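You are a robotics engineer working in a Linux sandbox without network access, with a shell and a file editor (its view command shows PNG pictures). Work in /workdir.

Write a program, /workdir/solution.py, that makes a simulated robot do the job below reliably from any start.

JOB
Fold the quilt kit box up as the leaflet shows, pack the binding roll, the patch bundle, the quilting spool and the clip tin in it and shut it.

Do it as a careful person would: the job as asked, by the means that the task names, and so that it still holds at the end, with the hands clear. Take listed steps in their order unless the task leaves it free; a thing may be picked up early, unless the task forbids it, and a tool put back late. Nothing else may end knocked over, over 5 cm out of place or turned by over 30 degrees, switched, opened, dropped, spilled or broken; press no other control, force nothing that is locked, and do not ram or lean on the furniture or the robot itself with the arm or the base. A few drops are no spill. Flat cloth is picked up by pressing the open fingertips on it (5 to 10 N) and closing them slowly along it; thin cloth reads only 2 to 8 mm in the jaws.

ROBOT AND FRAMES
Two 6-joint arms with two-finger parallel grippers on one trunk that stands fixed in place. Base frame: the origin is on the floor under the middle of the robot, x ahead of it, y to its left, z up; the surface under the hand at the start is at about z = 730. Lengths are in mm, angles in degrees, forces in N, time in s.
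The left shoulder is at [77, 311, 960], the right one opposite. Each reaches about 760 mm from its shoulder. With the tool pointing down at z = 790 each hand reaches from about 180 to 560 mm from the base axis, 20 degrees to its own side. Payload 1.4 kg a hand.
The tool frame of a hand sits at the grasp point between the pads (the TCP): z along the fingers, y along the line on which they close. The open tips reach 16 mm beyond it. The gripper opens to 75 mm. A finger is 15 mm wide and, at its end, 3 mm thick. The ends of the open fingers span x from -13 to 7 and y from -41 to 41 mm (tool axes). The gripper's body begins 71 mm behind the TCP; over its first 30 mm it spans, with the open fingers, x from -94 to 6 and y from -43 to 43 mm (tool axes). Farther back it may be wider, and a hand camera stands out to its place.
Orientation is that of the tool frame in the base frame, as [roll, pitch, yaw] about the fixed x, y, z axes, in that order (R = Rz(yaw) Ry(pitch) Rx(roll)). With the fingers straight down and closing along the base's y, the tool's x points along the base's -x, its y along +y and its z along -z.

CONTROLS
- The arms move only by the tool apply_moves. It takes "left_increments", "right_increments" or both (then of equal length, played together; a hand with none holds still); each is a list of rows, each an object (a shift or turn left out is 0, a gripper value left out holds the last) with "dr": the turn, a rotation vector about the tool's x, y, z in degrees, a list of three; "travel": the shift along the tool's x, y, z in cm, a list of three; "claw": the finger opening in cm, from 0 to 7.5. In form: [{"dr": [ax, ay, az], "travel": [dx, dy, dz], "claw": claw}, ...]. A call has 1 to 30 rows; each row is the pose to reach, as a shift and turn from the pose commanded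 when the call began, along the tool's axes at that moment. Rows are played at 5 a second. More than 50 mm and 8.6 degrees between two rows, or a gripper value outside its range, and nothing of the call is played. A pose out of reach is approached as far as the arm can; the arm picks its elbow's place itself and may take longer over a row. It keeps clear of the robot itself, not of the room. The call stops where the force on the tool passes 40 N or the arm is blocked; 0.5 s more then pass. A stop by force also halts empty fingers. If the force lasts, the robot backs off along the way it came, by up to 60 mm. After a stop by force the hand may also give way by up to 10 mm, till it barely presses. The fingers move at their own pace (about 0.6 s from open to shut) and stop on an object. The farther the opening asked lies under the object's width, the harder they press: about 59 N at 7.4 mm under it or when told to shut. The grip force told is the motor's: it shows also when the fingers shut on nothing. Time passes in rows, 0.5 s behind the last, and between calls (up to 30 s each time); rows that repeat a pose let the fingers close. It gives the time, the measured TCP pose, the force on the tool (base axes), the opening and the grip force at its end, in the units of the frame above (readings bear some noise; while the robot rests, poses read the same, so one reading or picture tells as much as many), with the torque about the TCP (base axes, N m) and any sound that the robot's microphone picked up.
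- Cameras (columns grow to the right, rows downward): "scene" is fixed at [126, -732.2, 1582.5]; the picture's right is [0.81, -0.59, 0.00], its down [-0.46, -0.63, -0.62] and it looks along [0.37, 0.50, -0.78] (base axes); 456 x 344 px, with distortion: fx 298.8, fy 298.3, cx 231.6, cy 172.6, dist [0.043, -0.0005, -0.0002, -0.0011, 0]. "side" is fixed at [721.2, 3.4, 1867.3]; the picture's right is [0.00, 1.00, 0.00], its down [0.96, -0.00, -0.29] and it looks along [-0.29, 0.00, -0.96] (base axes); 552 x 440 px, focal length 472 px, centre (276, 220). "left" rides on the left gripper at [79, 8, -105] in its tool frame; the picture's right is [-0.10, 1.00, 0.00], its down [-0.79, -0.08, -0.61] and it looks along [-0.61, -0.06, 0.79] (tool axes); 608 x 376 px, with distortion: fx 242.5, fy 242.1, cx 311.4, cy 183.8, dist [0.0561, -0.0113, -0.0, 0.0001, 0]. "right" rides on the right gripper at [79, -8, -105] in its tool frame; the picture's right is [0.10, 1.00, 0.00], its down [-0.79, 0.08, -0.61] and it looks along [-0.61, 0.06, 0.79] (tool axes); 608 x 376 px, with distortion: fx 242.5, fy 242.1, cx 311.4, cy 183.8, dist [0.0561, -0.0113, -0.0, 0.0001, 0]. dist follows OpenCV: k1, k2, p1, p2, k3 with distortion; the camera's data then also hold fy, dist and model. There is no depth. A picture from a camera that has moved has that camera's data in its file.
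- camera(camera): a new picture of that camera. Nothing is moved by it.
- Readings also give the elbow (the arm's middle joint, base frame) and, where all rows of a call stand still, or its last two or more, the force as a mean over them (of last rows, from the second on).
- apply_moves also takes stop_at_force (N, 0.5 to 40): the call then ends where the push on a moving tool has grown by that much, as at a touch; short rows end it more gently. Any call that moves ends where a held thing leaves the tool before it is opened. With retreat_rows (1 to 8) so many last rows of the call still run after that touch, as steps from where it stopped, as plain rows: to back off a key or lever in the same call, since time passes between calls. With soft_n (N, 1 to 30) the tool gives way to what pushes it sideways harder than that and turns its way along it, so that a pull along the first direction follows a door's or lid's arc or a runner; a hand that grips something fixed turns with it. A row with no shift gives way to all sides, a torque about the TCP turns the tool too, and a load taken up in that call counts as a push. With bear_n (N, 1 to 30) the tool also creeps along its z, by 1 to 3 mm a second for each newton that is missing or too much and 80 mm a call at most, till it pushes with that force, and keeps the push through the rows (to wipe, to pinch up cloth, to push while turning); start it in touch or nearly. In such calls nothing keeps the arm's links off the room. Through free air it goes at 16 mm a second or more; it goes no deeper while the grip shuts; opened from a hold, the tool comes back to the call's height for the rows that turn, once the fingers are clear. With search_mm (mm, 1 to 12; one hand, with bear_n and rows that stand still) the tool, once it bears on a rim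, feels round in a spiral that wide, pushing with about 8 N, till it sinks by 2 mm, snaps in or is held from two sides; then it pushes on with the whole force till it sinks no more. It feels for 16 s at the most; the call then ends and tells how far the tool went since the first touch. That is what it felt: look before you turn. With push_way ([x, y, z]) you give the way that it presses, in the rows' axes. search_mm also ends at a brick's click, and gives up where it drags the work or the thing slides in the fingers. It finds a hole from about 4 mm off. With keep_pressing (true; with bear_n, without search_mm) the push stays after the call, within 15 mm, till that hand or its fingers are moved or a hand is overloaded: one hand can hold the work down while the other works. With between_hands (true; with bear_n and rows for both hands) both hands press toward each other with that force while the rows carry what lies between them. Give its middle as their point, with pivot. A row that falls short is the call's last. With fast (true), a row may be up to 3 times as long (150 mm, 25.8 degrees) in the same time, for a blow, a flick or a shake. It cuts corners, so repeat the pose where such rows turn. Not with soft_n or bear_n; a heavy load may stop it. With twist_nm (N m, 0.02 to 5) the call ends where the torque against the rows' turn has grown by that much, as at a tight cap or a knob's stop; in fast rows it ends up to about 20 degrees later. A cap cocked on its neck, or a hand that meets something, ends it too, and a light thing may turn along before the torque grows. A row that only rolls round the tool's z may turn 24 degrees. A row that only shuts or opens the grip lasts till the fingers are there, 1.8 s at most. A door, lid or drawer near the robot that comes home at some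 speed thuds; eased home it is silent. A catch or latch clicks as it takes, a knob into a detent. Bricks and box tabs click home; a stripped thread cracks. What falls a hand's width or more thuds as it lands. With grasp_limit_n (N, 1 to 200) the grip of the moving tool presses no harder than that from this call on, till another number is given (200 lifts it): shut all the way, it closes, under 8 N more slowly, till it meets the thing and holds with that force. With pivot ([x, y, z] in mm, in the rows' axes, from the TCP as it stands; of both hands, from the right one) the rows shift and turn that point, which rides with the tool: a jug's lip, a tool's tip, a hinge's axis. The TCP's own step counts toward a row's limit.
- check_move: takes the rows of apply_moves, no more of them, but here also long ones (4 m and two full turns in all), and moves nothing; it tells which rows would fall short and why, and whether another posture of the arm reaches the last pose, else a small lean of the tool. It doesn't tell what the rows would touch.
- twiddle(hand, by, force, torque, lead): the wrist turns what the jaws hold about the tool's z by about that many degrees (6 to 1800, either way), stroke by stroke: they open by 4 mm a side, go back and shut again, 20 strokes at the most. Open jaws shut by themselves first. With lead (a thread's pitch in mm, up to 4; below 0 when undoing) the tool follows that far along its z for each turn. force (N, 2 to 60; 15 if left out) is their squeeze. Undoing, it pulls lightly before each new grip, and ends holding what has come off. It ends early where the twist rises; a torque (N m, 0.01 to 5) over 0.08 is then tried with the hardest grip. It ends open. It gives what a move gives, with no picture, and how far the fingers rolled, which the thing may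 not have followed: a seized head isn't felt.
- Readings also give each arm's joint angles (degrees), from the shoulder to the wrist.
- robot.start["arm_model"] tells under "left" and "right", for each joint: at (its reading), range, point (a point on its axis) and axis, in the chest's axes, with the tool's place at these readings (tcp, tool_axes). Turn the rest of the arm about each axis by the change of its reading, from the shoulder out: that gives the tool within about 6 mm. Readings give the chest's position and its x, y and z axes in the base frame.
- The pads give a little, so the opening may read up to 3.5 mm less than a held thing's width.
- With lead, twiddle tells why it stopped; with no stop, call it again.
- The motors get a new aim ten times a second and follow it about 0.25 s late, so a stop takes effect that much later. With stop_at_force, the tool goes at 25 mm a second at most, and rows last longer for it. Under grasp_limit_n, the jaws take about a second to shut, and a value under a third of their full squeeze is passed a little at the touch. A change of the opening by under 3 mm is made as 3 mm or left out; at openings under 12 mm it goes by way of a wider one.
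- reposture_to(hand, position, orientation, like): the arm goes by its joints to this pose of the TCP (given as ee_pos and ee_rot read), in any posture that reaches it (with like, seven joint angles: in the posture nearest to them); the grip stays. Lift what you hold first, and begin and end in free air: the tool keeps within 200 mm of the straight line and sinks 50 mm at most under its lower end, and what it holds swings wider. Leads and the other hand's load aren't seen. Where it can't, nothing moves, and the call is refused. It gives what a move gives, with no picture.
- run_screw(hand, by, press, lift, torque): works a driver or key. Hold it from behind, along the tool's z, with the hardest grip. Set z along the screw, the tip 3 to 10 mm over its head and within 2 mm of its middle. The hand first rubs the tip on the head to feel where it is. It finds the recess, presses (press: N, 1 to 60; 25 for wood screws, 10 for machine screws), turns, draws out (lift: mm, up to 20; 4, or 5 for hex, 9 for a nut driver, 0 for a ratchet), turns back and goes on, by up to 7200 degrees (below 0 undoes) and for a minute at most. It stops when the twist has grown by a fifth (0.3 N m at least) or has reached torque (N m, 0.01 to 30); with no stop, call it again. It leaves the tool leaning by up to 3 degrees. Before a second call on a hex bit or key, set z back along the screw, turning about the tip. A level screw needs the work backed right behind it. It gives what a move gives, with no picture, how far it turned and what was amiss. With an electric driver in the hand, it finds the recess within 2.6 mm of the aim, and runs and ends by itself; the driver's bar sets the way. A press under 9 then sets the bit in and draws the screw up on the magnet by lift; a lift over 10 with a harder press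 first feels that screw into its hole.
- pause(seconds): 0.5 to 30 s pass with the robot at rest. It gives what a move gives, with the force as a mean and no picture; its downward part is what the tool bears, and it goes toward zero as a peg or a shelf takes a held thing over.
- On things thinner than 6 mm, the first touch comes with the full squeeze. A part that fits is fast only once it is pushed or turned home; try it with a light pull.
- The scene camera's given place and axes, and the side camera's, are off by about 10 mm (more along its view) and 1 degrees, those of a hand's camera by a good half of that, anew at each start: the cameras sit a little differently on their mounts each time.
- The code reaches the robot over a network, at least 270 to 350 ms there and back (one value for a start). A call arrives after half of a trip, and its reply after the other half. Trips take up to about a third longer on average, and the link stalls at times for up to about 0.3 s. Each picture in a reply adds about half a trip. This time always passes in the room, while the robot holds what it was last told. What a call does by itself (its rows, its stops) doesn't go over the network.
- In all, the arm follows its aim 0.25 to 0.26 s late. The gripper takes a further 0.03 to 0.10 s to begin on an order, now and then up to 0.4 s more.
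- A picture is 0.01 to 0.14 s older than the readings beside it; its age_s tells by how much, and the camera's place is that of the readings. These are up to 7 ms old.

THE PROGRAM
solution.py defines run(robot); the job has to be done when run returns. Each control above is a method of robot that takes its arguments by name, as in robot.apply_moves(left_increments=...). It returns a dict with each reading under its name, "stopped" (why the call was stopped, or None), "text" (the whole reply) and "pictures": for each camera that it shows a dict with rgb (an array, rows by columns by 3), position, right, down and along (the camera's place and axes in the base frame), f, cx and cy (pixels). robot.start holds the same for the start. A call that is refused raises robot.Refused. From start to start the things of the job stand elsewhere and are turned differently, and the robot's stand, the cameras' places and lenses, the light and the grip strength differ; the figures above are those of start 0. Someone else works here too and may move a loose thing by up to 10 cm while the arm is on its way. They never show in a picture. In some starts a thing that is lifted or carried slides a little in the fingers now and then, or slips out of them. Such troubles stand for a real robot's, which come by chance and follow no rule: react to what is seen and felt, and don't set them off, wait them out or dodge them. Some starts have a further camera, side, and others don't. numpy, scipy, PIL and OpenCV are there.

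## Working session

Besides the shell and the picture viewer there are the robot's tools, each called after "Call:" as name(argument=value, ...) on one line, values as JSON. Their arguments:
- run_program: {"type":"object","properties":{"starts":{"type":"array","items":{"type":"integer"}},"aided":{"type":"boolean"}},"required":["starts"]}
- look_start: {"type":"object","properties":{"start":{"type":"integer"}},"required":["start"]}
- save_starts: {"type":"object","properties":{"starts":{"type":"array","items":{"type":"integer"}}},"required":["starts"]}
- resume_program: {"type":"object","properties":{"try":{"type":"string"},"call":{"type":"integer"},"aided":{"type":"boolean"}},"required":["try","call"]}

Start 0 reads:
clock: 0.0
left_ee_pos: [257.8, 468.0, 997.6]
left_ee_rot: [179.8, -1.0, -179.4]
left_force: [0.2, 0.0, 0.1]
left_torque: [0.02, 0.02, 0.0]
left_opening: 75.0
left_gripper_force: 0.0
left_joint angles: [-34.4, 5.6, 0.0, 94.9, 80.2, 90.7, -33.9]
left_elbow: [97.9, 325.9, 1223.1]
right_ee_pos: [368.3, -142.4, 940.8]
right_ee_rot: [-179.8, 0.3, -179.1]
right_force: [-0.5, -0.6, -0.5]
right_torque: [0.0, 0.03, -0.03]
right_opening: 75.0
right_gripper_force: 0.0
right_joint angles: [24.3, 25.5, 0.0, 82.1, 72.1, 90.3, 23.4]
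right_elbow: [182.0, -245.1, 1198.0]
chest position: [0.0, 0.1, 959.7]
chest axes: [[1.0, 0.0, 0.0], [0.0, 1.0, 0.0], [0.0, 0.0, 1.0]]
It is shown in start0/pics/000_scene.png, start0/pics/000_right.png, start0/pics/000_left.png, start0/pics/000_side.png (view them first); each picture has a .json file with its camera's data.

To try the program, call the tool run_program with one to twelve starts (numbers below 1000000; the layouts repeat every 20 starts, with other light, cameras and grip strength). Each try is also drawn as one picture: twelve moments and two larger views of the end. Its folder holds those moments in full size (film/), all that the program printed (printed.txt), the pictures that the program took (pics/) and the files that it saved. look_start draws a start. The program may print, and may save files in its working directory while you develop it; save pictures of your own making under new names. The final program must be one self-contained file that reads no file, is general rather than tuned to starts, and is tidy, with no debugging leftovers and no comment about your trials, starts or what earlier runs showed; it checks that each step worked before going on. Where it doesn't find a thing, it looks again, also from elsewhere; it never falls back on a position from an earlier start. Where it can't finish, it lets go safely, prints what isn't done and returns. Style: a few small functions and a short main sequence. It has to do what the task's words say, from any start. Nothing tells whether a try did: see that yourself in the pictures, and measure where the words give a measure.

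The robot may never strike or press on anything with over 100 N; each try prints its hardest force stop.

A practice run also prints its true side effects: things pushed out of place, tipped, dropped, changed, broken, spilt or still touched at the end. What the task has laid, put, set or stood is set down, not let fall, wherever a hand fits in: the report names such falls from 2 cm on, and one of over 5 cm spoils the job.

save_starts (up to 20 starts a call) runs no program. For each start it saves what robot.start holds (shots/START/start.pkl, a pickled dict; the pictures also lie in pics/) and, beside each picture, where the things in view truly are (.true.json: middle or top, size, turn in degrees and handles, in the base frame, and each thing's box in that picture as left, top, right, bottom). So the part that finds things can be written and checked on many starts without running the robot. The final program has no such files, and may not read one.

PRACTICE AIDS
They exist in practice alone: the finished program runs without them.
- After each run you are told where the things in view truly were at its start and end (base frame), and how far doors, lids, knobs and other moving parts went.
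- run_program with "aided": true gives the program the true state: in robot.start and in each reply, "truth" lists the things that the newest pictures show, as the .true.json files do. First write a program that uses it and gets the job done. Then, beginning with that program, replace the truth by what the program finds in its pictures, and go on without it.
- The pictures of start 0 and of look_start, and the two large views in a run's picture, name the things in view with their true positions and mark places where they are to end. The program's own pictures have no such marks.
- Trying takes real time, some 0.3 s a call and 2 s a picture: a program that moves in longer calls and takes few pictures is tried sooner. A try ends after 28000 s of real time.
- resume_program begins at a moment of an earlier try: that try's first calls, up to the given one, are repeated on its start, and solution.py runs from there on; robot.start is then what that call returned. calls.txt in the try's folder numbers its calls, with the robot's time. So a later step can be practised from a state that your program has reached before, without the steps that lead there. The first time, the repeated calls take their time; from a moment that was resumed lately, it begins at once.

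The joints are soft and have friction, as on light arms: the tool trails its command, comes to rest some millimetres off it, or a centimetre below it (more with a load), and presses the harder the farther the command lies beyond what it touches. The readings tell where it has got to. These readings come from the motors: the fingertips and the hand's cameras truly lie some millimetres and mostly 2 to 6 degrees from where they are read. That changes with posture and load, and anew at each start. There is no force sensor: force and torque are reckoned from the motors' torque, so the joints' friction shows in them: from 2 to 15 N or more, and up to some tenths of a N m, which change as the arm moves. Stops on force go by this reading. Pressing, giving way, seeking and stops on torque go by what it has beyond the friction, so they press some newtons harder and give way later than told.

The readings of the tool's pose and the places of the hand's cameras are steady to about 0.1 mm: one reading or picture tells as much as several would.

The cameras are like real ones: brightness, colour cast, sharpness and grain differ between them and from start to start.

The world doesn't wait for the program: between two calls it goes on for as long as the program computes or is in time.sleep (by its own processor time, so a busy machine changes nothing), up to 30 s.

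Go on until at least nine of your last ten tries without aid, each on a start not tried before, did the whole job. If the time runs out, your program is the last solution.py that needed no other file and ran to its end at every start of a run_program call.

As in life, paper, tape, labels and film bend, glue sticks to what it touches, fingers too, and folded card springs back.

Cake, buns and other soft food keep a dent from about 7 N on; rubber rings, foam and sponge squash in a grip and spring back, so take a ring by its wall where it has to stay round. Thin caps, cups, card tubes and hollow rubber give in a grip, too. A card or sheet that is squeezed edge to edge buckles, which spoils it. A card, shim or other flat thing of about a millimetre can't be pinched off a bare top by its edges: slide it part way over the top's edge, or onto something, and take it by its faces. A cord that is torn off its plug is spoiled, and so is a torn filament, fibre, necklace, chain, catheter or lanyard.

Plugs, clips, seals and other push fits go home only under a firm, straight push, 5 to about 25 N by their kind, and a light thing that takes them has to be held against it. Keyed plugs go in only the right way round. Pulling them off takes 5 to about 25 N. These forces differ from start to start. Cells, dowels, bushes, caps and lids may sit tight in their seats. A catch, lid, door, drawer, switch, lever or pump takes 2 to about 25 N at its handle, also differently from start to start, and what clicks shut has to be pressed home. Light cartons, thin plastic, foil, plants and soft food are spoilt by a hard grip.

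```bash
cd /workdir; ls -laR . | head -60; cat start0/pics/*.json
```

```text
.:
total 16
drwxr-xr-x  4 agent agent 4096 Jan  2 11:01 .
drwxr-xr-x 22 root  root  4096 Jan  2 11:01 ..
drwxr-xr-x  2 agent agent 4096 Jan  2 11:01 pics
drwxr-xr-x  3 agent agent 4096 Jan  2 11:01 start0

./pics:
total 8
drwxr-xr-x 2 agent agent 4096 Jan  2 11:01 .
drwxr-xr-x 4 agent agent 4096 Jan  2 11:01 ..

./start0:
total 12
drwxr-xr-x 3 agent agent 4096 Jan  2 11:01 .
drwxr-xr-x 4 agent agent 4096 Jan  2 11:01 ..
drwxr-xr-x 2 agent agent 4096 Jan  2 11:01 pics

./start0/pics:
total 1136
drwxr-xr-x 2 agent agent   4096 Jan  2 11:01 .
drwxr-xr-x 3 agent agent   4096 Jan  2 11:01 ..
-rw-r--r-- 1 agent agent    271 Jan  1  1970 000_left.json
-rw-r--r-- 1 agent agent 258781 Jan  1  1970 000_left.png
-rw-r--r-- 1 agent agent    272 Jan  1  1970 000_right.json
-rw-r--r-- 1 agent agent 288972 Jan  1  1970 000_right.png
-rw-r--r-- 1 agent agent    274 Jan  1  1970 000_scene.json
-rw-r--r-- 1 agent agent 214183 Jan  1  1970 000_scene.png
-rw-r--r-- 1 agent agent    189 Jan  1  1970 000_side.json
-rw-r--r-- 1 agent agent 367335 Jan  1  1970 000_side.png
{"position": [181.0, 475.1, 1104.1], "right": [0.0883, 0.9961, 0.0012], "down": [0.7989, -0.0716, 0.5972], "along": [0.595, -0.0518, -0.802], "f": 242.5, "cx": 311.4, "cy": 183.8, "fy": 242.1, "dist": [0.0561, -0.0113, -0.0, 0.0001, 0], "model": "radial", "age_s": 0.051}{"position": [289.4, -151.7, 1045.3], "right": [-0.1121, 0.9937, -0.005], "down": [0.7829, 0.0914, 0.6154], "along": [0.6119, 0.065, -0.7883], "f": 242.5, "cx": 311.4, "cy": 183.8, "fy": 242.1, "dist": [0.0561, -0.0113, -0.0, 0.0001, 0], "model": "radial", "age_s": 0.039}{"position": [126.0, -732.2, 1582.5], "right": [0.8091, -0.5877, 0.0], "down": [-0.4603, -0.6338, -0.6217], "along":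 [0.3653, 0.503, -0.7833], "f": 298.8, "cx": 231.6, "cy": 172.6, "fy": 298.3, "dist": [0.043, -0.0005, -0.0002, -0.0011, 0], "model": "radial", "age_s": 0.07}{"position": [721.2, 3.4, 1867.3], "right": [0.002, 1.0, 0.0], "down": [0.9557, -0.0019, -0.2944], "along": [-0.2944, 0.0006, -0.9557], "f": 471.6, "cx": 276.0, "cy": 220.0, "age_s": 0.099}
```

View /workdir/start0/pics/000_scene.png

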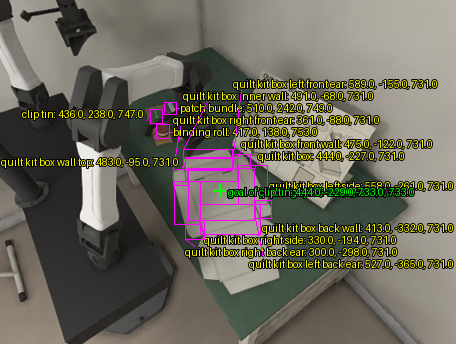

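View /workdir/start0/pics/000_right.png

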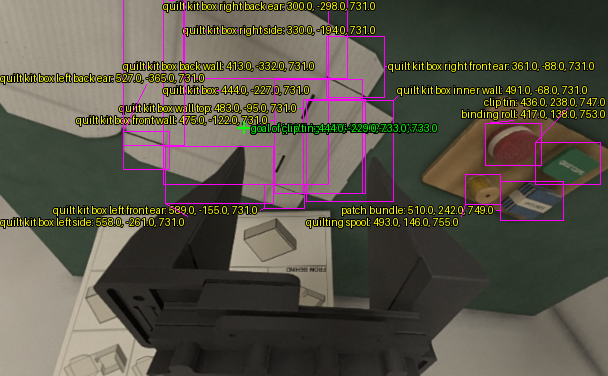

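View /workdir/start0/pics/000_left.png

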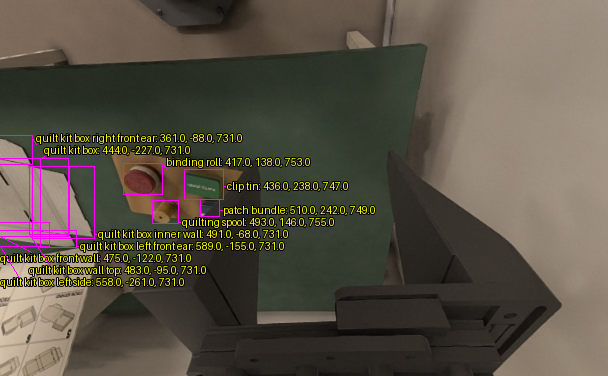

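View /workdir/start0/pics/000_side.png

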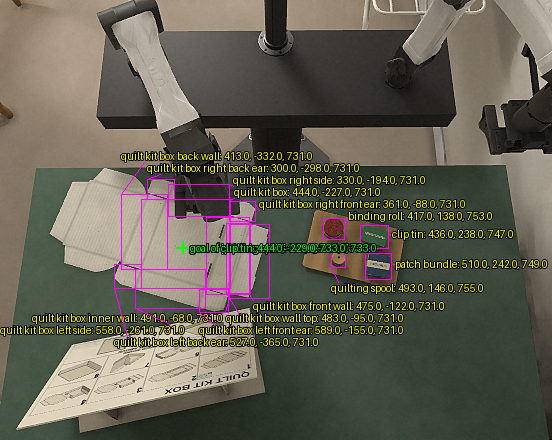

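Call:
save_starts(starts=[0,1,2,3,4,5,6,7,8,9,10,11,12,13,14,15,16,17,18,19])

```text
shots/0: start.pkl, pics/000_scene.true.json, pics/000_right.true.json, pics/000_left.true.json, pics/000_side.true.json
shots/1: start.pkl, pics/000_scene.true.json, pics/000_right.true.json, pics/000_left.true.json, pics/000_side.true.json
shots/2: start.pkl, pics/000_scene.true.json, pics/000_right.true.json, pics/000_left.true.json, pics/000_side.true.json
shots/3: start.pkl, pics/000_scene.true.json, pics/000_right.true.json, pics/000_left.true.json, pics/000_side.true.json
shots/4: start.pkl, pics/000_scene.true.json, pics/000_right.true.json, pics/000_left.true.json, pics/000_side.true.json
shots/5: start.pkl, pics/000_scene.true.json, pics/000_right.true.json, pics/000_left.true.json, pics/000_side.true.json
shots/6: start.pkl, pics/000_scene.true.json, pics/000_right.true.json, pics/000_left.true.json, pics/000_side.true.json
shots/7: start.pkl, pics/000_scene.true.json, pics/000_right.true.json, pics/000_left.true.json, pics/000_side.true.json
shots/8: start.pkl, pics/000_scene.true.json, pics/000_right.true.json, pics/000_left.true.json, pics/000_side.true.json
shots/9: start.pkl, pics/000_scene.true.json, pics/000_right.true.json, pics/000_left.true.json, pics/000_side.true.json
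shots/10: start.pkl, pics/000_scene.true.json, pics/000_right.true.json, pics/000_left.true.json, pics/000_side.true.json
shots/11: start.pkl, pics/000_scene.true.json, pics/000_right.true.json, pics/000_left.true.json, pics/000_side.true.json
shots/12: start.pkl, pics/000_scene.true.json, pics/000_right.true.json, pics/000_left.true.json, pics/000_side.true.json
shots/13: start.pkl, pics/000_scene.true.json, pics/000_right.true.json, pics/000_left.true.json, pics/000_side.true.json
shots/14: start.pkl, pics/000_scene.true.json, pics/000_right.true.json, pics/000_left.true.json, pics/000_side.true.json
shots/15: start.pkl, pics/000_scene.true.json, pics/000_right.true.json, pics/000_left.true.json, pics/000_side.true.json
shots/16: start.pkl, pics/000_scene.true.json, pics/000_right.true.json, pics/000_left.true.json, pics/000_side.true.json
shots/17: start.pkl, pics/000_scene.true.json, pics/000_right.true.json, pics/000_left.true.json, pics/000_side.true.json
shots/18: start.pkl, pics/000_scene.true.json, pics/000_right.true.json, pics/000_left.true.json, pics/000_side.true.json
shots/19: start.pkl, pics/000_scene.true.json, pics/000_right.true.json, pics/000_left.true.json, pics/000_side.true.json
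```

```bash
cd /workdir; ls -R shots | head -50; cat shots/0/pics/*side.true.json; nproc; free -g; python3 -c "import cv2,scipy,numpy,sys;print(cv2.__version__,scipy.__version__,numpy.__version__,sys.version)"; pip list 2>/dev/null
```

```text
shots:
0
1
10
11
12
13
14
15
16
17
18
19
2
3
4
5
6
7
8
9

shots/0:
pics
start.pkl

shots/0/pics:
000_left.json
000_left.png
000_left.true.json
000_right.json
000_right.png
000_right.true.json
000_scene.json
000_scene.png
000_scene.true.json
000_side.json
000_side.png
000_side.true.json

shots/1:
pics
start.pkl

shots/1/pics:
000_left.json
000_left.png
000_left.true.json
000_right.json
000_right.png
{"time_s": 0.0, "things": [{"name": "quilt kit box", "centre": [444.0, -227.0, 731.0], "size": [187.0, 168.0, 3.0], "yaw": 164.0, "tilt": 0, "foot_top_z": [730.0, 733.0], "box": [141, 199, 230, 288]}, {"name": "binding roll", "centre": [417.0, 138.0, 753.0], "size": [48.0, 48.0, 30.0], "yaw": -14.0, "tilt": 0, "foot_top_z": [738.0, 768.0], "box": [323, 218, 344, 239]}, {"name": "quilt kit box inside", "top": [444.0, -229.0, 733.0], "size": [160.0, 131.0], "yaw": 164.0}, {"name": "patch bundle", "centre": [510.0, 242.0, 749.0], "size": [52.0, 53.0, 21.0], "yaw": -10.0, "tilt": 0, "foot_top_z": [738.0, 759.0], "box": [365, 253, 391, 279]}, {"name": "quilting spool", "centre": [493.0, 146.0, 755.0], "size": [32.0, 32.0, 34.0], "yaw": -14.0, "tilt": 0, "foot_top_z": [738.0, 772.0], "box": [331, 251, 345, 267]}, {"name": "clip tin", "centre": [436.0, 238.0, 747.0], "size": [43.0, 61.0, 19.0], "yaw": -17.0, "tilt": 0, "foot_top_z": [738.0, 757.0], "box": [360, 225, 388, 248]}, {"name": "quilt kit box right front ear", "centre": [361.0, -88.0, 731.0], "handles": [[372.0, -68.0, 731.0]], "moves": "turns", "axis": [0.96, -0.28, 0.0], "pivot": [352.0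, -116.0, 731.0], "now": -0.0, "shut_open": [90.0, 0.0], "box": [229, 201, 255, 221]}, {"name": "quilt kit box right side", "centre": [330.0, -194.0, 731.0], "moves": "turns", "axis": [0.28, 0.96, 0.0], "pivot": [354.0, -201.0, 731.0], "now": 0.0, "shut_open": [90.0, 0.0], "box": [168, 184, 229, 216]}, {"name": "quilt kit box front wall", "centre": [475.0, -122.0, 731.0], "moves": "turns", "axis": [0.96, -0.28, 0.0], "pivot": [468.0, -147.0, 731.0], "now": -0.0, "shut_open": [90.0, 0.0], "box": [206, 217, 249, 294]}, {"name": "quilt kit box wall top", "centre": [483.0, -95.0, 731.0], "moves": "turns", "axis": [0.96, -0.28, 0.0], "pivot": [482.0, -99.0, 731.0], "now": -0.0, "shut_open": [90.0, 0.0], "box": [226, 223, 250, 293]}, {"name": "quilt kit box inner wall", "centre": [491.0, -68.0, 731.0], "handles": [[495.0, -52.0, 731.0]], "moves": "turns", "axis": [0.96, -0.28, 0.0], "pivot": [484.0, -92.0, 731.0], "now": -0.0, "shut_open": [90.0, 0.0], "box": [229, 224, 269, 298]}, {"name": "quilt kit box right back ear", "centre": [300.0, -298.0, 731.0], "handles": [[298.0, -320.0, 731.0]], "moves": "turns", "axis": [-0.96, 0.28, 0.0], "pivot": [307.0, -271.0, 731.0], "now": 0.0, "shut_open": [90.0, 0.0], "box": [147, 179, 174, 199]}, {"name": "quilt kit box back wall", "centre": [413.0, -332.0, 731.0], "moves": "turns", "axis": [-0.96, 0.28, 0.0], "pivot": [421.0, -308.0, 731.0], "now": -0.0, "shut_open": [90.0, 0.0], "box": [121, 194, 167, 269]}, {"name": "quilt kit box left front ear", "centre": [589.0, -155.0, 731.0], "handles": [[586.0, -130.0, 731.0]], "moves": "turns", "axis": [0.96, -0.28, 0.0], "pivot": [581.0, -183.0, 731.0], "now": -0.0, "shut_open": [90.0, 0.0], "box": [199, 289, 228, 312]}, {"name": "quilt kit box left side", "centre": [558.0, -261.0, 731.0], "moves":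 "turns", "axis": [-0.28, -0.96, 0.0], "pivot": [534.0, -254.0, 731.0], "now": 0.0, "shut_open": [90.0, 0.0], "box": [135, 269, 205, 308]}, {"name": "quilt kit box left back ear", "centre": [527.0, -365.0, 731.0], "handles": [[512.0, -383.0, 731.0]], "moves": "turns", "axis": [-0.96, 0.28, 0.0], "pivot": [536.0, -338.0, 731.0], "now": 0.0, "shut_open": [90.0, 0.0], "box": [114, 264, 141, 288]}]}2
               total        used        free      shared  buff/cache   available
Mem:               3           0           3           0           0           3
Swap:              0           0           0
4.12.0 1.16.1 2.3.5 3.13.15 (main, Aug  5 2026, 12:25:43) [GCC 15.3.0]
```

```bash
cd /workdir; cat > mont.py <<'E'
import cv2,sys,numpy as np
def mont(files,cols,scale=1,out='m.png'):
    ims=[cv2.imread(f) if isinstance(f,str) else f for f in files]
    ims=[cv2.resize(i,None,fx=scale,fy=scale,interpolation=cv2.INTER_CUBIC if scale>1 else cv2.INTER_AREA) for i in ims]
    h=max(i.shape[0] for i in ims);w=max(i.shape[1] for i in ims)
    rows=(len(ims)+cols-1)//cols
    M=np.zeros((rows*h,cols*w,3),np.uint8)
    for k,i in enumerate(ims): M[k//cols*h:k//cols*h+i.shape[0],k%cols*w:k%cols*w+i.shape[1]]=i
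    cv2.imwrite(out,M)
if __name__=='__main__':
    mont(sys.argv[4:],int(sys.argv[2]),float(sys.argv[3]),sys.argv[1])
E
python3 mont.py m.png 1 3 shots/0/pics/000_side.png; python3 mont.py m2.png 4 1 shots/{0..11}/pics/000_scene.png
python3 - <<'E'
import json,pickle
for s in range(20):
    T={}
    for c in ['scene','side','left','right']:
        for t in json.load(open(f'shots/{s}/pics/000_{c}.true.json'))['things']: T[t['name']]=t
    print(s,[(k,T[k]['centre'],T[k]['size'],T[k]['yaw']) for k in ['quilt kit box','binding roll','patch bundle','quilting spool','clip tin'] if k in T], T['quilt kit box inside']['size'])
d=pickle.load(open('shots/0/start.pkl','rb'))
print(d.keys());print(d['text']);print(d['arm_model'])
E
```

```text
0 [('quilt kit box', [444.0, -227.0, 731.0], [187.0, 168.0, 3.0], 164.0), ('binding roll', [417.0, 138.0, 753.0], [48.0, 48.0, 30.0], -14.0), ('patch bundle', [510.0, 242.0, 749.0], [52.0, 53.0, 21.0], -10.0), ('quilting spool', [493.0, 146.0, 755.0], [32.0, 32.0, 34.0], -14.0), ('clip tin', [436.0, 238.0, 747.0], [43.0, 61.0, 19.0], -17.0)] [160.0, 131.0]
1 [('quilt kit box', [365.0, -74.0, 731.0], [187.0, 168.0, 3.0], -171.0), ('binding roll', [280.0, 193.0, 753.0], [48.0, 48.0, 30.0], -12.0), ('patch bundle', [368.0, 301.0, 749.0], [52.0, 53.0, 21.0], -8.0), ('quilting spool', [356.0, 205.0, 755.0], [32.0, 32.0, 34.0], -12.0), ('clip tin', [295.0, 294.0, 747.0], [43.0, 61.0, 19.0], -15.0)] [160.0, 131.0]
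2 [('quilt kit box', [454.0, -306.0, 731.0], [187.0, 168.0, 3.0], -174.0), ('binding roll', [410.0, 123.0, 753.0], [48.0, 48.0, 30.0], -115.0), ('patch bundle', [496.0, 13.0, 749.0], [52.0, 53.0, 21.0], -111.0), ('quilting spool', [404.0, 46.0, 755.0], [32.0, 32.0, 34.0], -115.0), ('clip tin', [505.0, 86.0, 747.0], [43.0, 61.0, 19.0], -118.0)] [160.0, 131.0]
3 [('quilt kit box', [393.0, -210.0, 731.0], [187.0, 168.0, 3.0], 141.0), ('binding roll', [478.0, 269.0, 753.0], [48.0, 48.0, 30.0], -133.0), ('patch bundle', [526.0, 138.0, 749.0], [52.0, 53.0, 21.0], -129.0), ('quilting spool', [449.0, 198.0, 755.0], [32.0, 32.0, 34.0], -133.0), ('clip tin', [557.0, 204.0, 747.0], [43.0, 61.0, 19.0], -136.0)] [160.0, 131.0]
4 [('quilt kit box', [360.0, -199.0, 731.0], [187.0, 168.0, 3.0], 173.0), ('binding roll', [342.0, 88.0, 753.0], [48.0, 48.0, 30.0], 45.0), ('patch bundle', [300.0, 221.0, 749.0], [52.0, 53.0, 21.0], 49.0), ('quilting spool', [374.0, 158.0, 755.0], [32.0, 32.0, 34.0], 45.0), ('clip tin', [266.0, 157.0, 747.0], [43.0, 61.0, 19.0], 42.0)] [160.0, 131.0]
5 [('quilt kit box', [393.0, -274.0, 731.0], [187.0, 168.0, 3.0], 164.0), ('binding roll', [449.0, 57.0, 753.0], [48.0, 48.0, 30.0], 119.0), ('patch bundle', [310.0, 54.0, 749.0], [52.0, 53.0, 21.0], 123.0), ('quilting spool', [391.0, 108.0, 755.0], [32.0, 32.0, 34.0], 119.0), ('clip tin', [362.0, 3.0, 747.0], [43.0, 61.0, 19.0], 116.0)] [160.0, 131.0]
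6 [('quilt kit box', [449.0, -127.0, 731.0], [187.0, 168.0, 3.0], 148.0), ('binding roll', [439.0, 269.0, 753.0], [48.0, 48.0, 30.0], 160.0), ('patch bundle', [336.0, 175.0, 749.0], [52.0, 53.0, 21.0], 164.0), ('quilting spool', [362.0, 269.0, 755.0], [32.0, 32.0, 34.0], 160.0), ('clip tin', [409.0, 171.0, 747.0], [43.0, 61.0, 19.0], 157.0)] [160.0, 131.0]
7 [('quilt kit box', [414.0, -75.0, 731.0], [187.0, 168.0, 3.0], -169.0), ('binding roll', [575.0, 288.0, 753.0], [48.0, 48.0, 30.0], 117.0), ('patch bundle', [435.0, 288.0, 749.0], [52.0, 53.0, 21.0], 121.0), ('quilting spool', [518.0, 339.0, 755.0], [32.0, 32.0, 34.0], 117.0), ('clip tin', [487.0, 236.0, 747.0], [43.0, 61.0, 19.0], 114.0)] [160.0, 131.0]
8 [('quilt kit box', [470.0, -60.0, 731.0], [187.0, 168.0, 3.0], 167.0), ('binding roll', [412.0, 268.0, 753.0], [48.0, 48.0, 30.0], -42.0), ('patch bundle', [543.0, 318.0, 749.0], [52.0, 53.0, 21.0], -38.0), ('quilting spool', [484.0, 240.0, 755.0], [32.0, 32.0, 34.0], -42.0), ('clip tin', [476.0, 348.0, 747.0], [43.0, 61.0, 19.0], -45.0)] [160.0, 131.0]
9 [('quilt kit box', [476.0, -263.0, 731.0], [187.0, 168.0, 3.0], -172.0), ('binding roll', [383.0, 93.0, 753.0], [48.0, 48.0, 30.0], -38.0), ('patch bundle', [510.0, 150.0, 749.0], [52.0, 53.0, 21.0], -34.0), ('quilting spool', [456.0, 69.0, 755.0], [32.0, 32.0, 34.0], -38.0), ('clip tin', [441.0, 177.0, 747.0], [43.0, 61.0, 19.0], -41.0)] [160.0, 131.0]
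10 [('quilt kit box', [486.0, -195.0, 731.0], [187.0, 168.0, 3.0], -180.0), ('binding roll', [595.0, 198.0, 753.0], [48.0, 48.0, 30.0], 142.0), ('patch bundle', [468.0, 139.0, 749.0], [52.0, 53.0, 21.0], 146.0), ('quilting spool', [522.0, 221.0, 755.0], [32.0, 32.0, 34.0], 142.0), ('clip tin', [537.0, 113.0, 747.0], [43.0, 61.0, 19.0], 139.0)] [160.0, 131.0]
11 [('quilt kit box', [354.0, -296.0, 731.0], [187.0, 168.0, 3.0], -174.0), ('binding roll', [389.0, 32.0, 753.0], [48.0, 48.0, 30.0], 100.0), ('patch bundle', [256.0, 74.0, 749.0], [52.0, 53.0, 21.0], 104.0), ('quilting spool', [350.0, 99.0, 755.0], [32.0, 32.0, 34.0], 100.0), ('clip tin', [290.0, 9.0, 747.0], [43.0, 61.0, 19.0], 97.0)] [160.0, 131.0]
12 [('quilt kit box', [396.0, -286.0, 731.0], [187.0, 168.0, 3.0], -174.0), ('binding roll', [380.0, 186.0, 753.0], [48.0, 48.0, 30.0], -142.0), ('patch bundle', [406.0, 49.0, 749.0], [52.0, 53.0, 21.0], -138.0), ('quilting spool', [340.0, 121.0, 755.0], [32.0, 32.0, 34.0], -142.0), ('clip tin', [447.0, 109.0, 747.0], [43.0, 61.0, 19.0], -145.0)] [160.0, 131.0]
13 [('quilt kit box', [462.0, -176.0, 731.0], [187.0, 168.0, 3.0], -170.0), ('binding roll', [388.0, 179.0, 753.0], [48.0, 48.0, 30.0], -98.0), ('patch bundle', [502.0, 98.0, 749.0], [52.0, 53.0, 21.0], -94.0), ('quilting spool', [405.0, 104.0, 755.0], [32.0, 32.0, 34.0], -98.0), ('clip tin', [490.0, 170.0, 747.0], [43.0, 61.0, 19.0], -101.0)] [160.0, 131.0]
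14 [('quilt kit box', [467.0, -165.0, 731.0], [187.0, 168.0, 3.0], 171.0), ('binding roll', [611.0, 184.0, 753.0], [48.0, 48.0, 30.0], 73.0), ('patch bundle', [511.0, 281.0, 749.0], [52.0, 53.0, 21.0], 77.0), ('quilting spool', [606.0, 261.0, 755.0], [32.0, 32.0, 34.0], 73.0), ('clip tin', [512.0, 208.0, 747.0], [43.0, 61.0, 19.0], 70.0)] [160.0, 131.0]
15 [('quilt kit box', [430.0, -160.0, 731.0], [187.0, 168.0, 3.0], 176.0), ('binding roll', [426.0, 140.0, 753.0], [48.0, 48.0, 30.0], -14.0), ('patch bundle', [519.0, 245.0, 749.0], [52.0, 53.0, 21.0], -10.0), ('quilting spool', [502.0, 149.0, 755.0], [32.0, 32.0, 34.0], -14.0), ('clip tin', [445.0, 241.0, 747.0], [43.0, 61.0, 19.0], -17.0)] [160.0, 131.0]
16 [('quilt kit box', [431.0, -170.0, 731.0], [187.0, 168.0, 3.0], 176.0), ('binding roll', [299.0, 189.0, 753.0], [48.0, 48.0, 30.0], -90.0), ('patch bundle', [423.0, 125.0, 749.0], [52.0, 53.0, 21.0], -86.0), ('quilting spool', [326.0, 117.0, 755.0], [32.0, 32.0, 34.0], -90.0), ('clip tin', [401.0, 195.0, 747.0], [43.0, 61.0, 19.0], -93.0)] [160.0, 131.0]
17 [('quilt kit box', [397.0, -224.0, 731.0], [187.0, 168.0, 3.0], 143.0), ('binding roll', [422.0, 139.0, 753.0], [48.0, 48.0, 30.0], -15.0), ('patch bundle', [516.0, 242.0, 749.0], [52.0, 53.0, 21.0], -11.0), ('quilting spool', [498.0, 147.0, 755.0], [32.0, 32.0, 34.0], -15.0), ('clip tin', [442.0, 239.0, 747.0], [43.0, 61.0, 19.0], -18.0)] [160.0, 131.0]
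18 [('quilt kit box', [443.0, -172.0, 731.0], [187.0, 168.0, 3.0], 166.0), ('binding roll', [469.0, 133.0, 753.0], [48.0, 48.0, 30.0], 5.0), ('patch bundle', [522.0, 262.0, 749.0], [52.0, 53.0, 21.0], 9.0), ('quilting spool', [539.0, 166.0, 755.0], [32.0, 32.0, 34.0], 5.0), ('clip tin', [454.0, 234.0, 747.0], [43.0, 61.0, 19.0], 2.0)] [160.0, 131.0]
19 [('quilt kit box', [472.0, -255.0, 731.0], [187.0, 168.0, 3.0], -169.0), ('binding roll', [512.0, 194.0, 753.0], [48.0, 48.0, 30.0], -118.0), ('patch bundle', [592.0, 80.0, 749.0], [52.0, 53.0, 21.0], -114.0), ('quilting spool', [503.0, 118.0, 755.0], [32.0, 32.0, 34.0], -118.0), ('clip tin', [605.0, 152.0, 747.0], [43.0, 61.0, 19.0], -121.0)] [160.0, 131.0]
dict_keys(['stopped', 'text', 'clock', 'left_ee_pos', 'left_ee_rot', 'left_force', 'left_torque', 'left_opening', 'left_gripper_force', 'left_joint angles', 'left_elbow', 'right_ee_pos', 'right_ee_rot', 'right_force', 'right_torque', 'right_opening', 'right_gripper_force', 'right_joint angles', 'right_elbow', 'chest position', 'chest axes', 'pictures', 'arm_model'])
clock: 0.0
left_ee_pos: [257.8, 468.0, 997.6]
left_ee_rot: [179.8, -1.0, -179.4]
left_force: [0.2, 0.0, 0.1]
left_torque: [0.02, 0.02, 0.0]
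left_opening: 75.0
left_gripper_force: 0.0
left_joint angles: [-34.4, 5.6, 0.0, 94.9, 80.2, 90.7, -33.9]
left_elbow: [97.9, 325.9, 1223.1]
right_ee_pos: [368.3, -142.4, 940.8]
right_ee_rot: [-179.8, 0.3, -179.1]
right_force: [-0.5, -0.6, -0.5]
right_torque: [0.0, 0.03, -0.03]
right_opening: 75.0
right_gripper_force: 0.0
right_joint angles: [24.3, 25.5, 0.0, 82.1, 72.1, 90.3, 23.4]
right_elbow: [182.0, -245.1, 1198.0]
chest position: [0.0, 0.1, 959.7]
chest axes: [[1.0, 0.0, 0.0], [0.0, 1.0, 0.0], [0.0, 0.0, 1.0]]
{'left': {'at': [-34.44, 5.55, 0.0, 94.93, 80.18, 90.72, -33.86], 'range': [[-148.0, 173.0], [-88.0, 118.0], [0.0, 0.0], [2.0, 175.0], [-88.0, 88.0], [2.0, 178.0], [-118.0, 118.0]], 'point': [[60.0, 300.0, -40.9], [76.5, 311.3, 0.0], [76.5, 311.3, 0.0], [97.6, 325.7, 262.8], [305.3, 468.1, 277.2], [337.1, 490.0, 202.7], [304.0, 467.8, 167.9]], 'axis': [[0.0, 0.0, -1.0], [-0.5655, 0.8247, 0.0], [0.0, 0.0, 0.0], [-0.5655, 0.8247, 0.0], [-0.5655, 0.8247, 0.0], [0.8247, 0.5655, -0.0116], [0.0167, -0.0038, 0.9999]], 'slides': [False, False, False, False, False, False, False], 'tcp': [257.8, 467.9, 37.6], 'tool_axes': [[-0.9998, -0.01, 0.0167], [-0.0099, 0.9999, 0.004], [-0.0167, 0.0038, -0.9999]]}, 'right': {'at': [24.31, 25.51, 0.0, 82.13, 72.14, 90.34, 23.43], 'range': [[-148.0, 173.0], [-88.0, 118.0], [0.0, 0.0], [2.0, 175.0], [-88.0, 88.0], [2.0, 178.0], [-118.0, 118.0]], 'point': [[60.0, -300.0, -40.9], [78.2, -291.7, 0.0], [78.2, -291.7, 0.0], [181.8, -244.9, 238.3], [411.2, -141.3, 221.2], [447.4, -125.0, 147.4], [411.6, -141.4, 111.9]], 'axis': [[0.0, 0.0, 1.0], [-0.4117, 0.9113, 0.0], [0.0, 0.0, 0.0], [-0.4117, 0.9113, 0.0], [-0.4117, 0.9113, 0.0], [-0.9113, -0.4117, -0.0039], [0.006, -0.0038, -1.0]], 'slides': [False, False, False, False, False, False, False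], 'tcp': [368.4, -142.5, -19.4], 'tool_axes': [[-0.9999, -0.0155, -0.0059], [-0.0155, 0.9999, -0.0039], [0.006, -0.0038, -1.0]]}}
```

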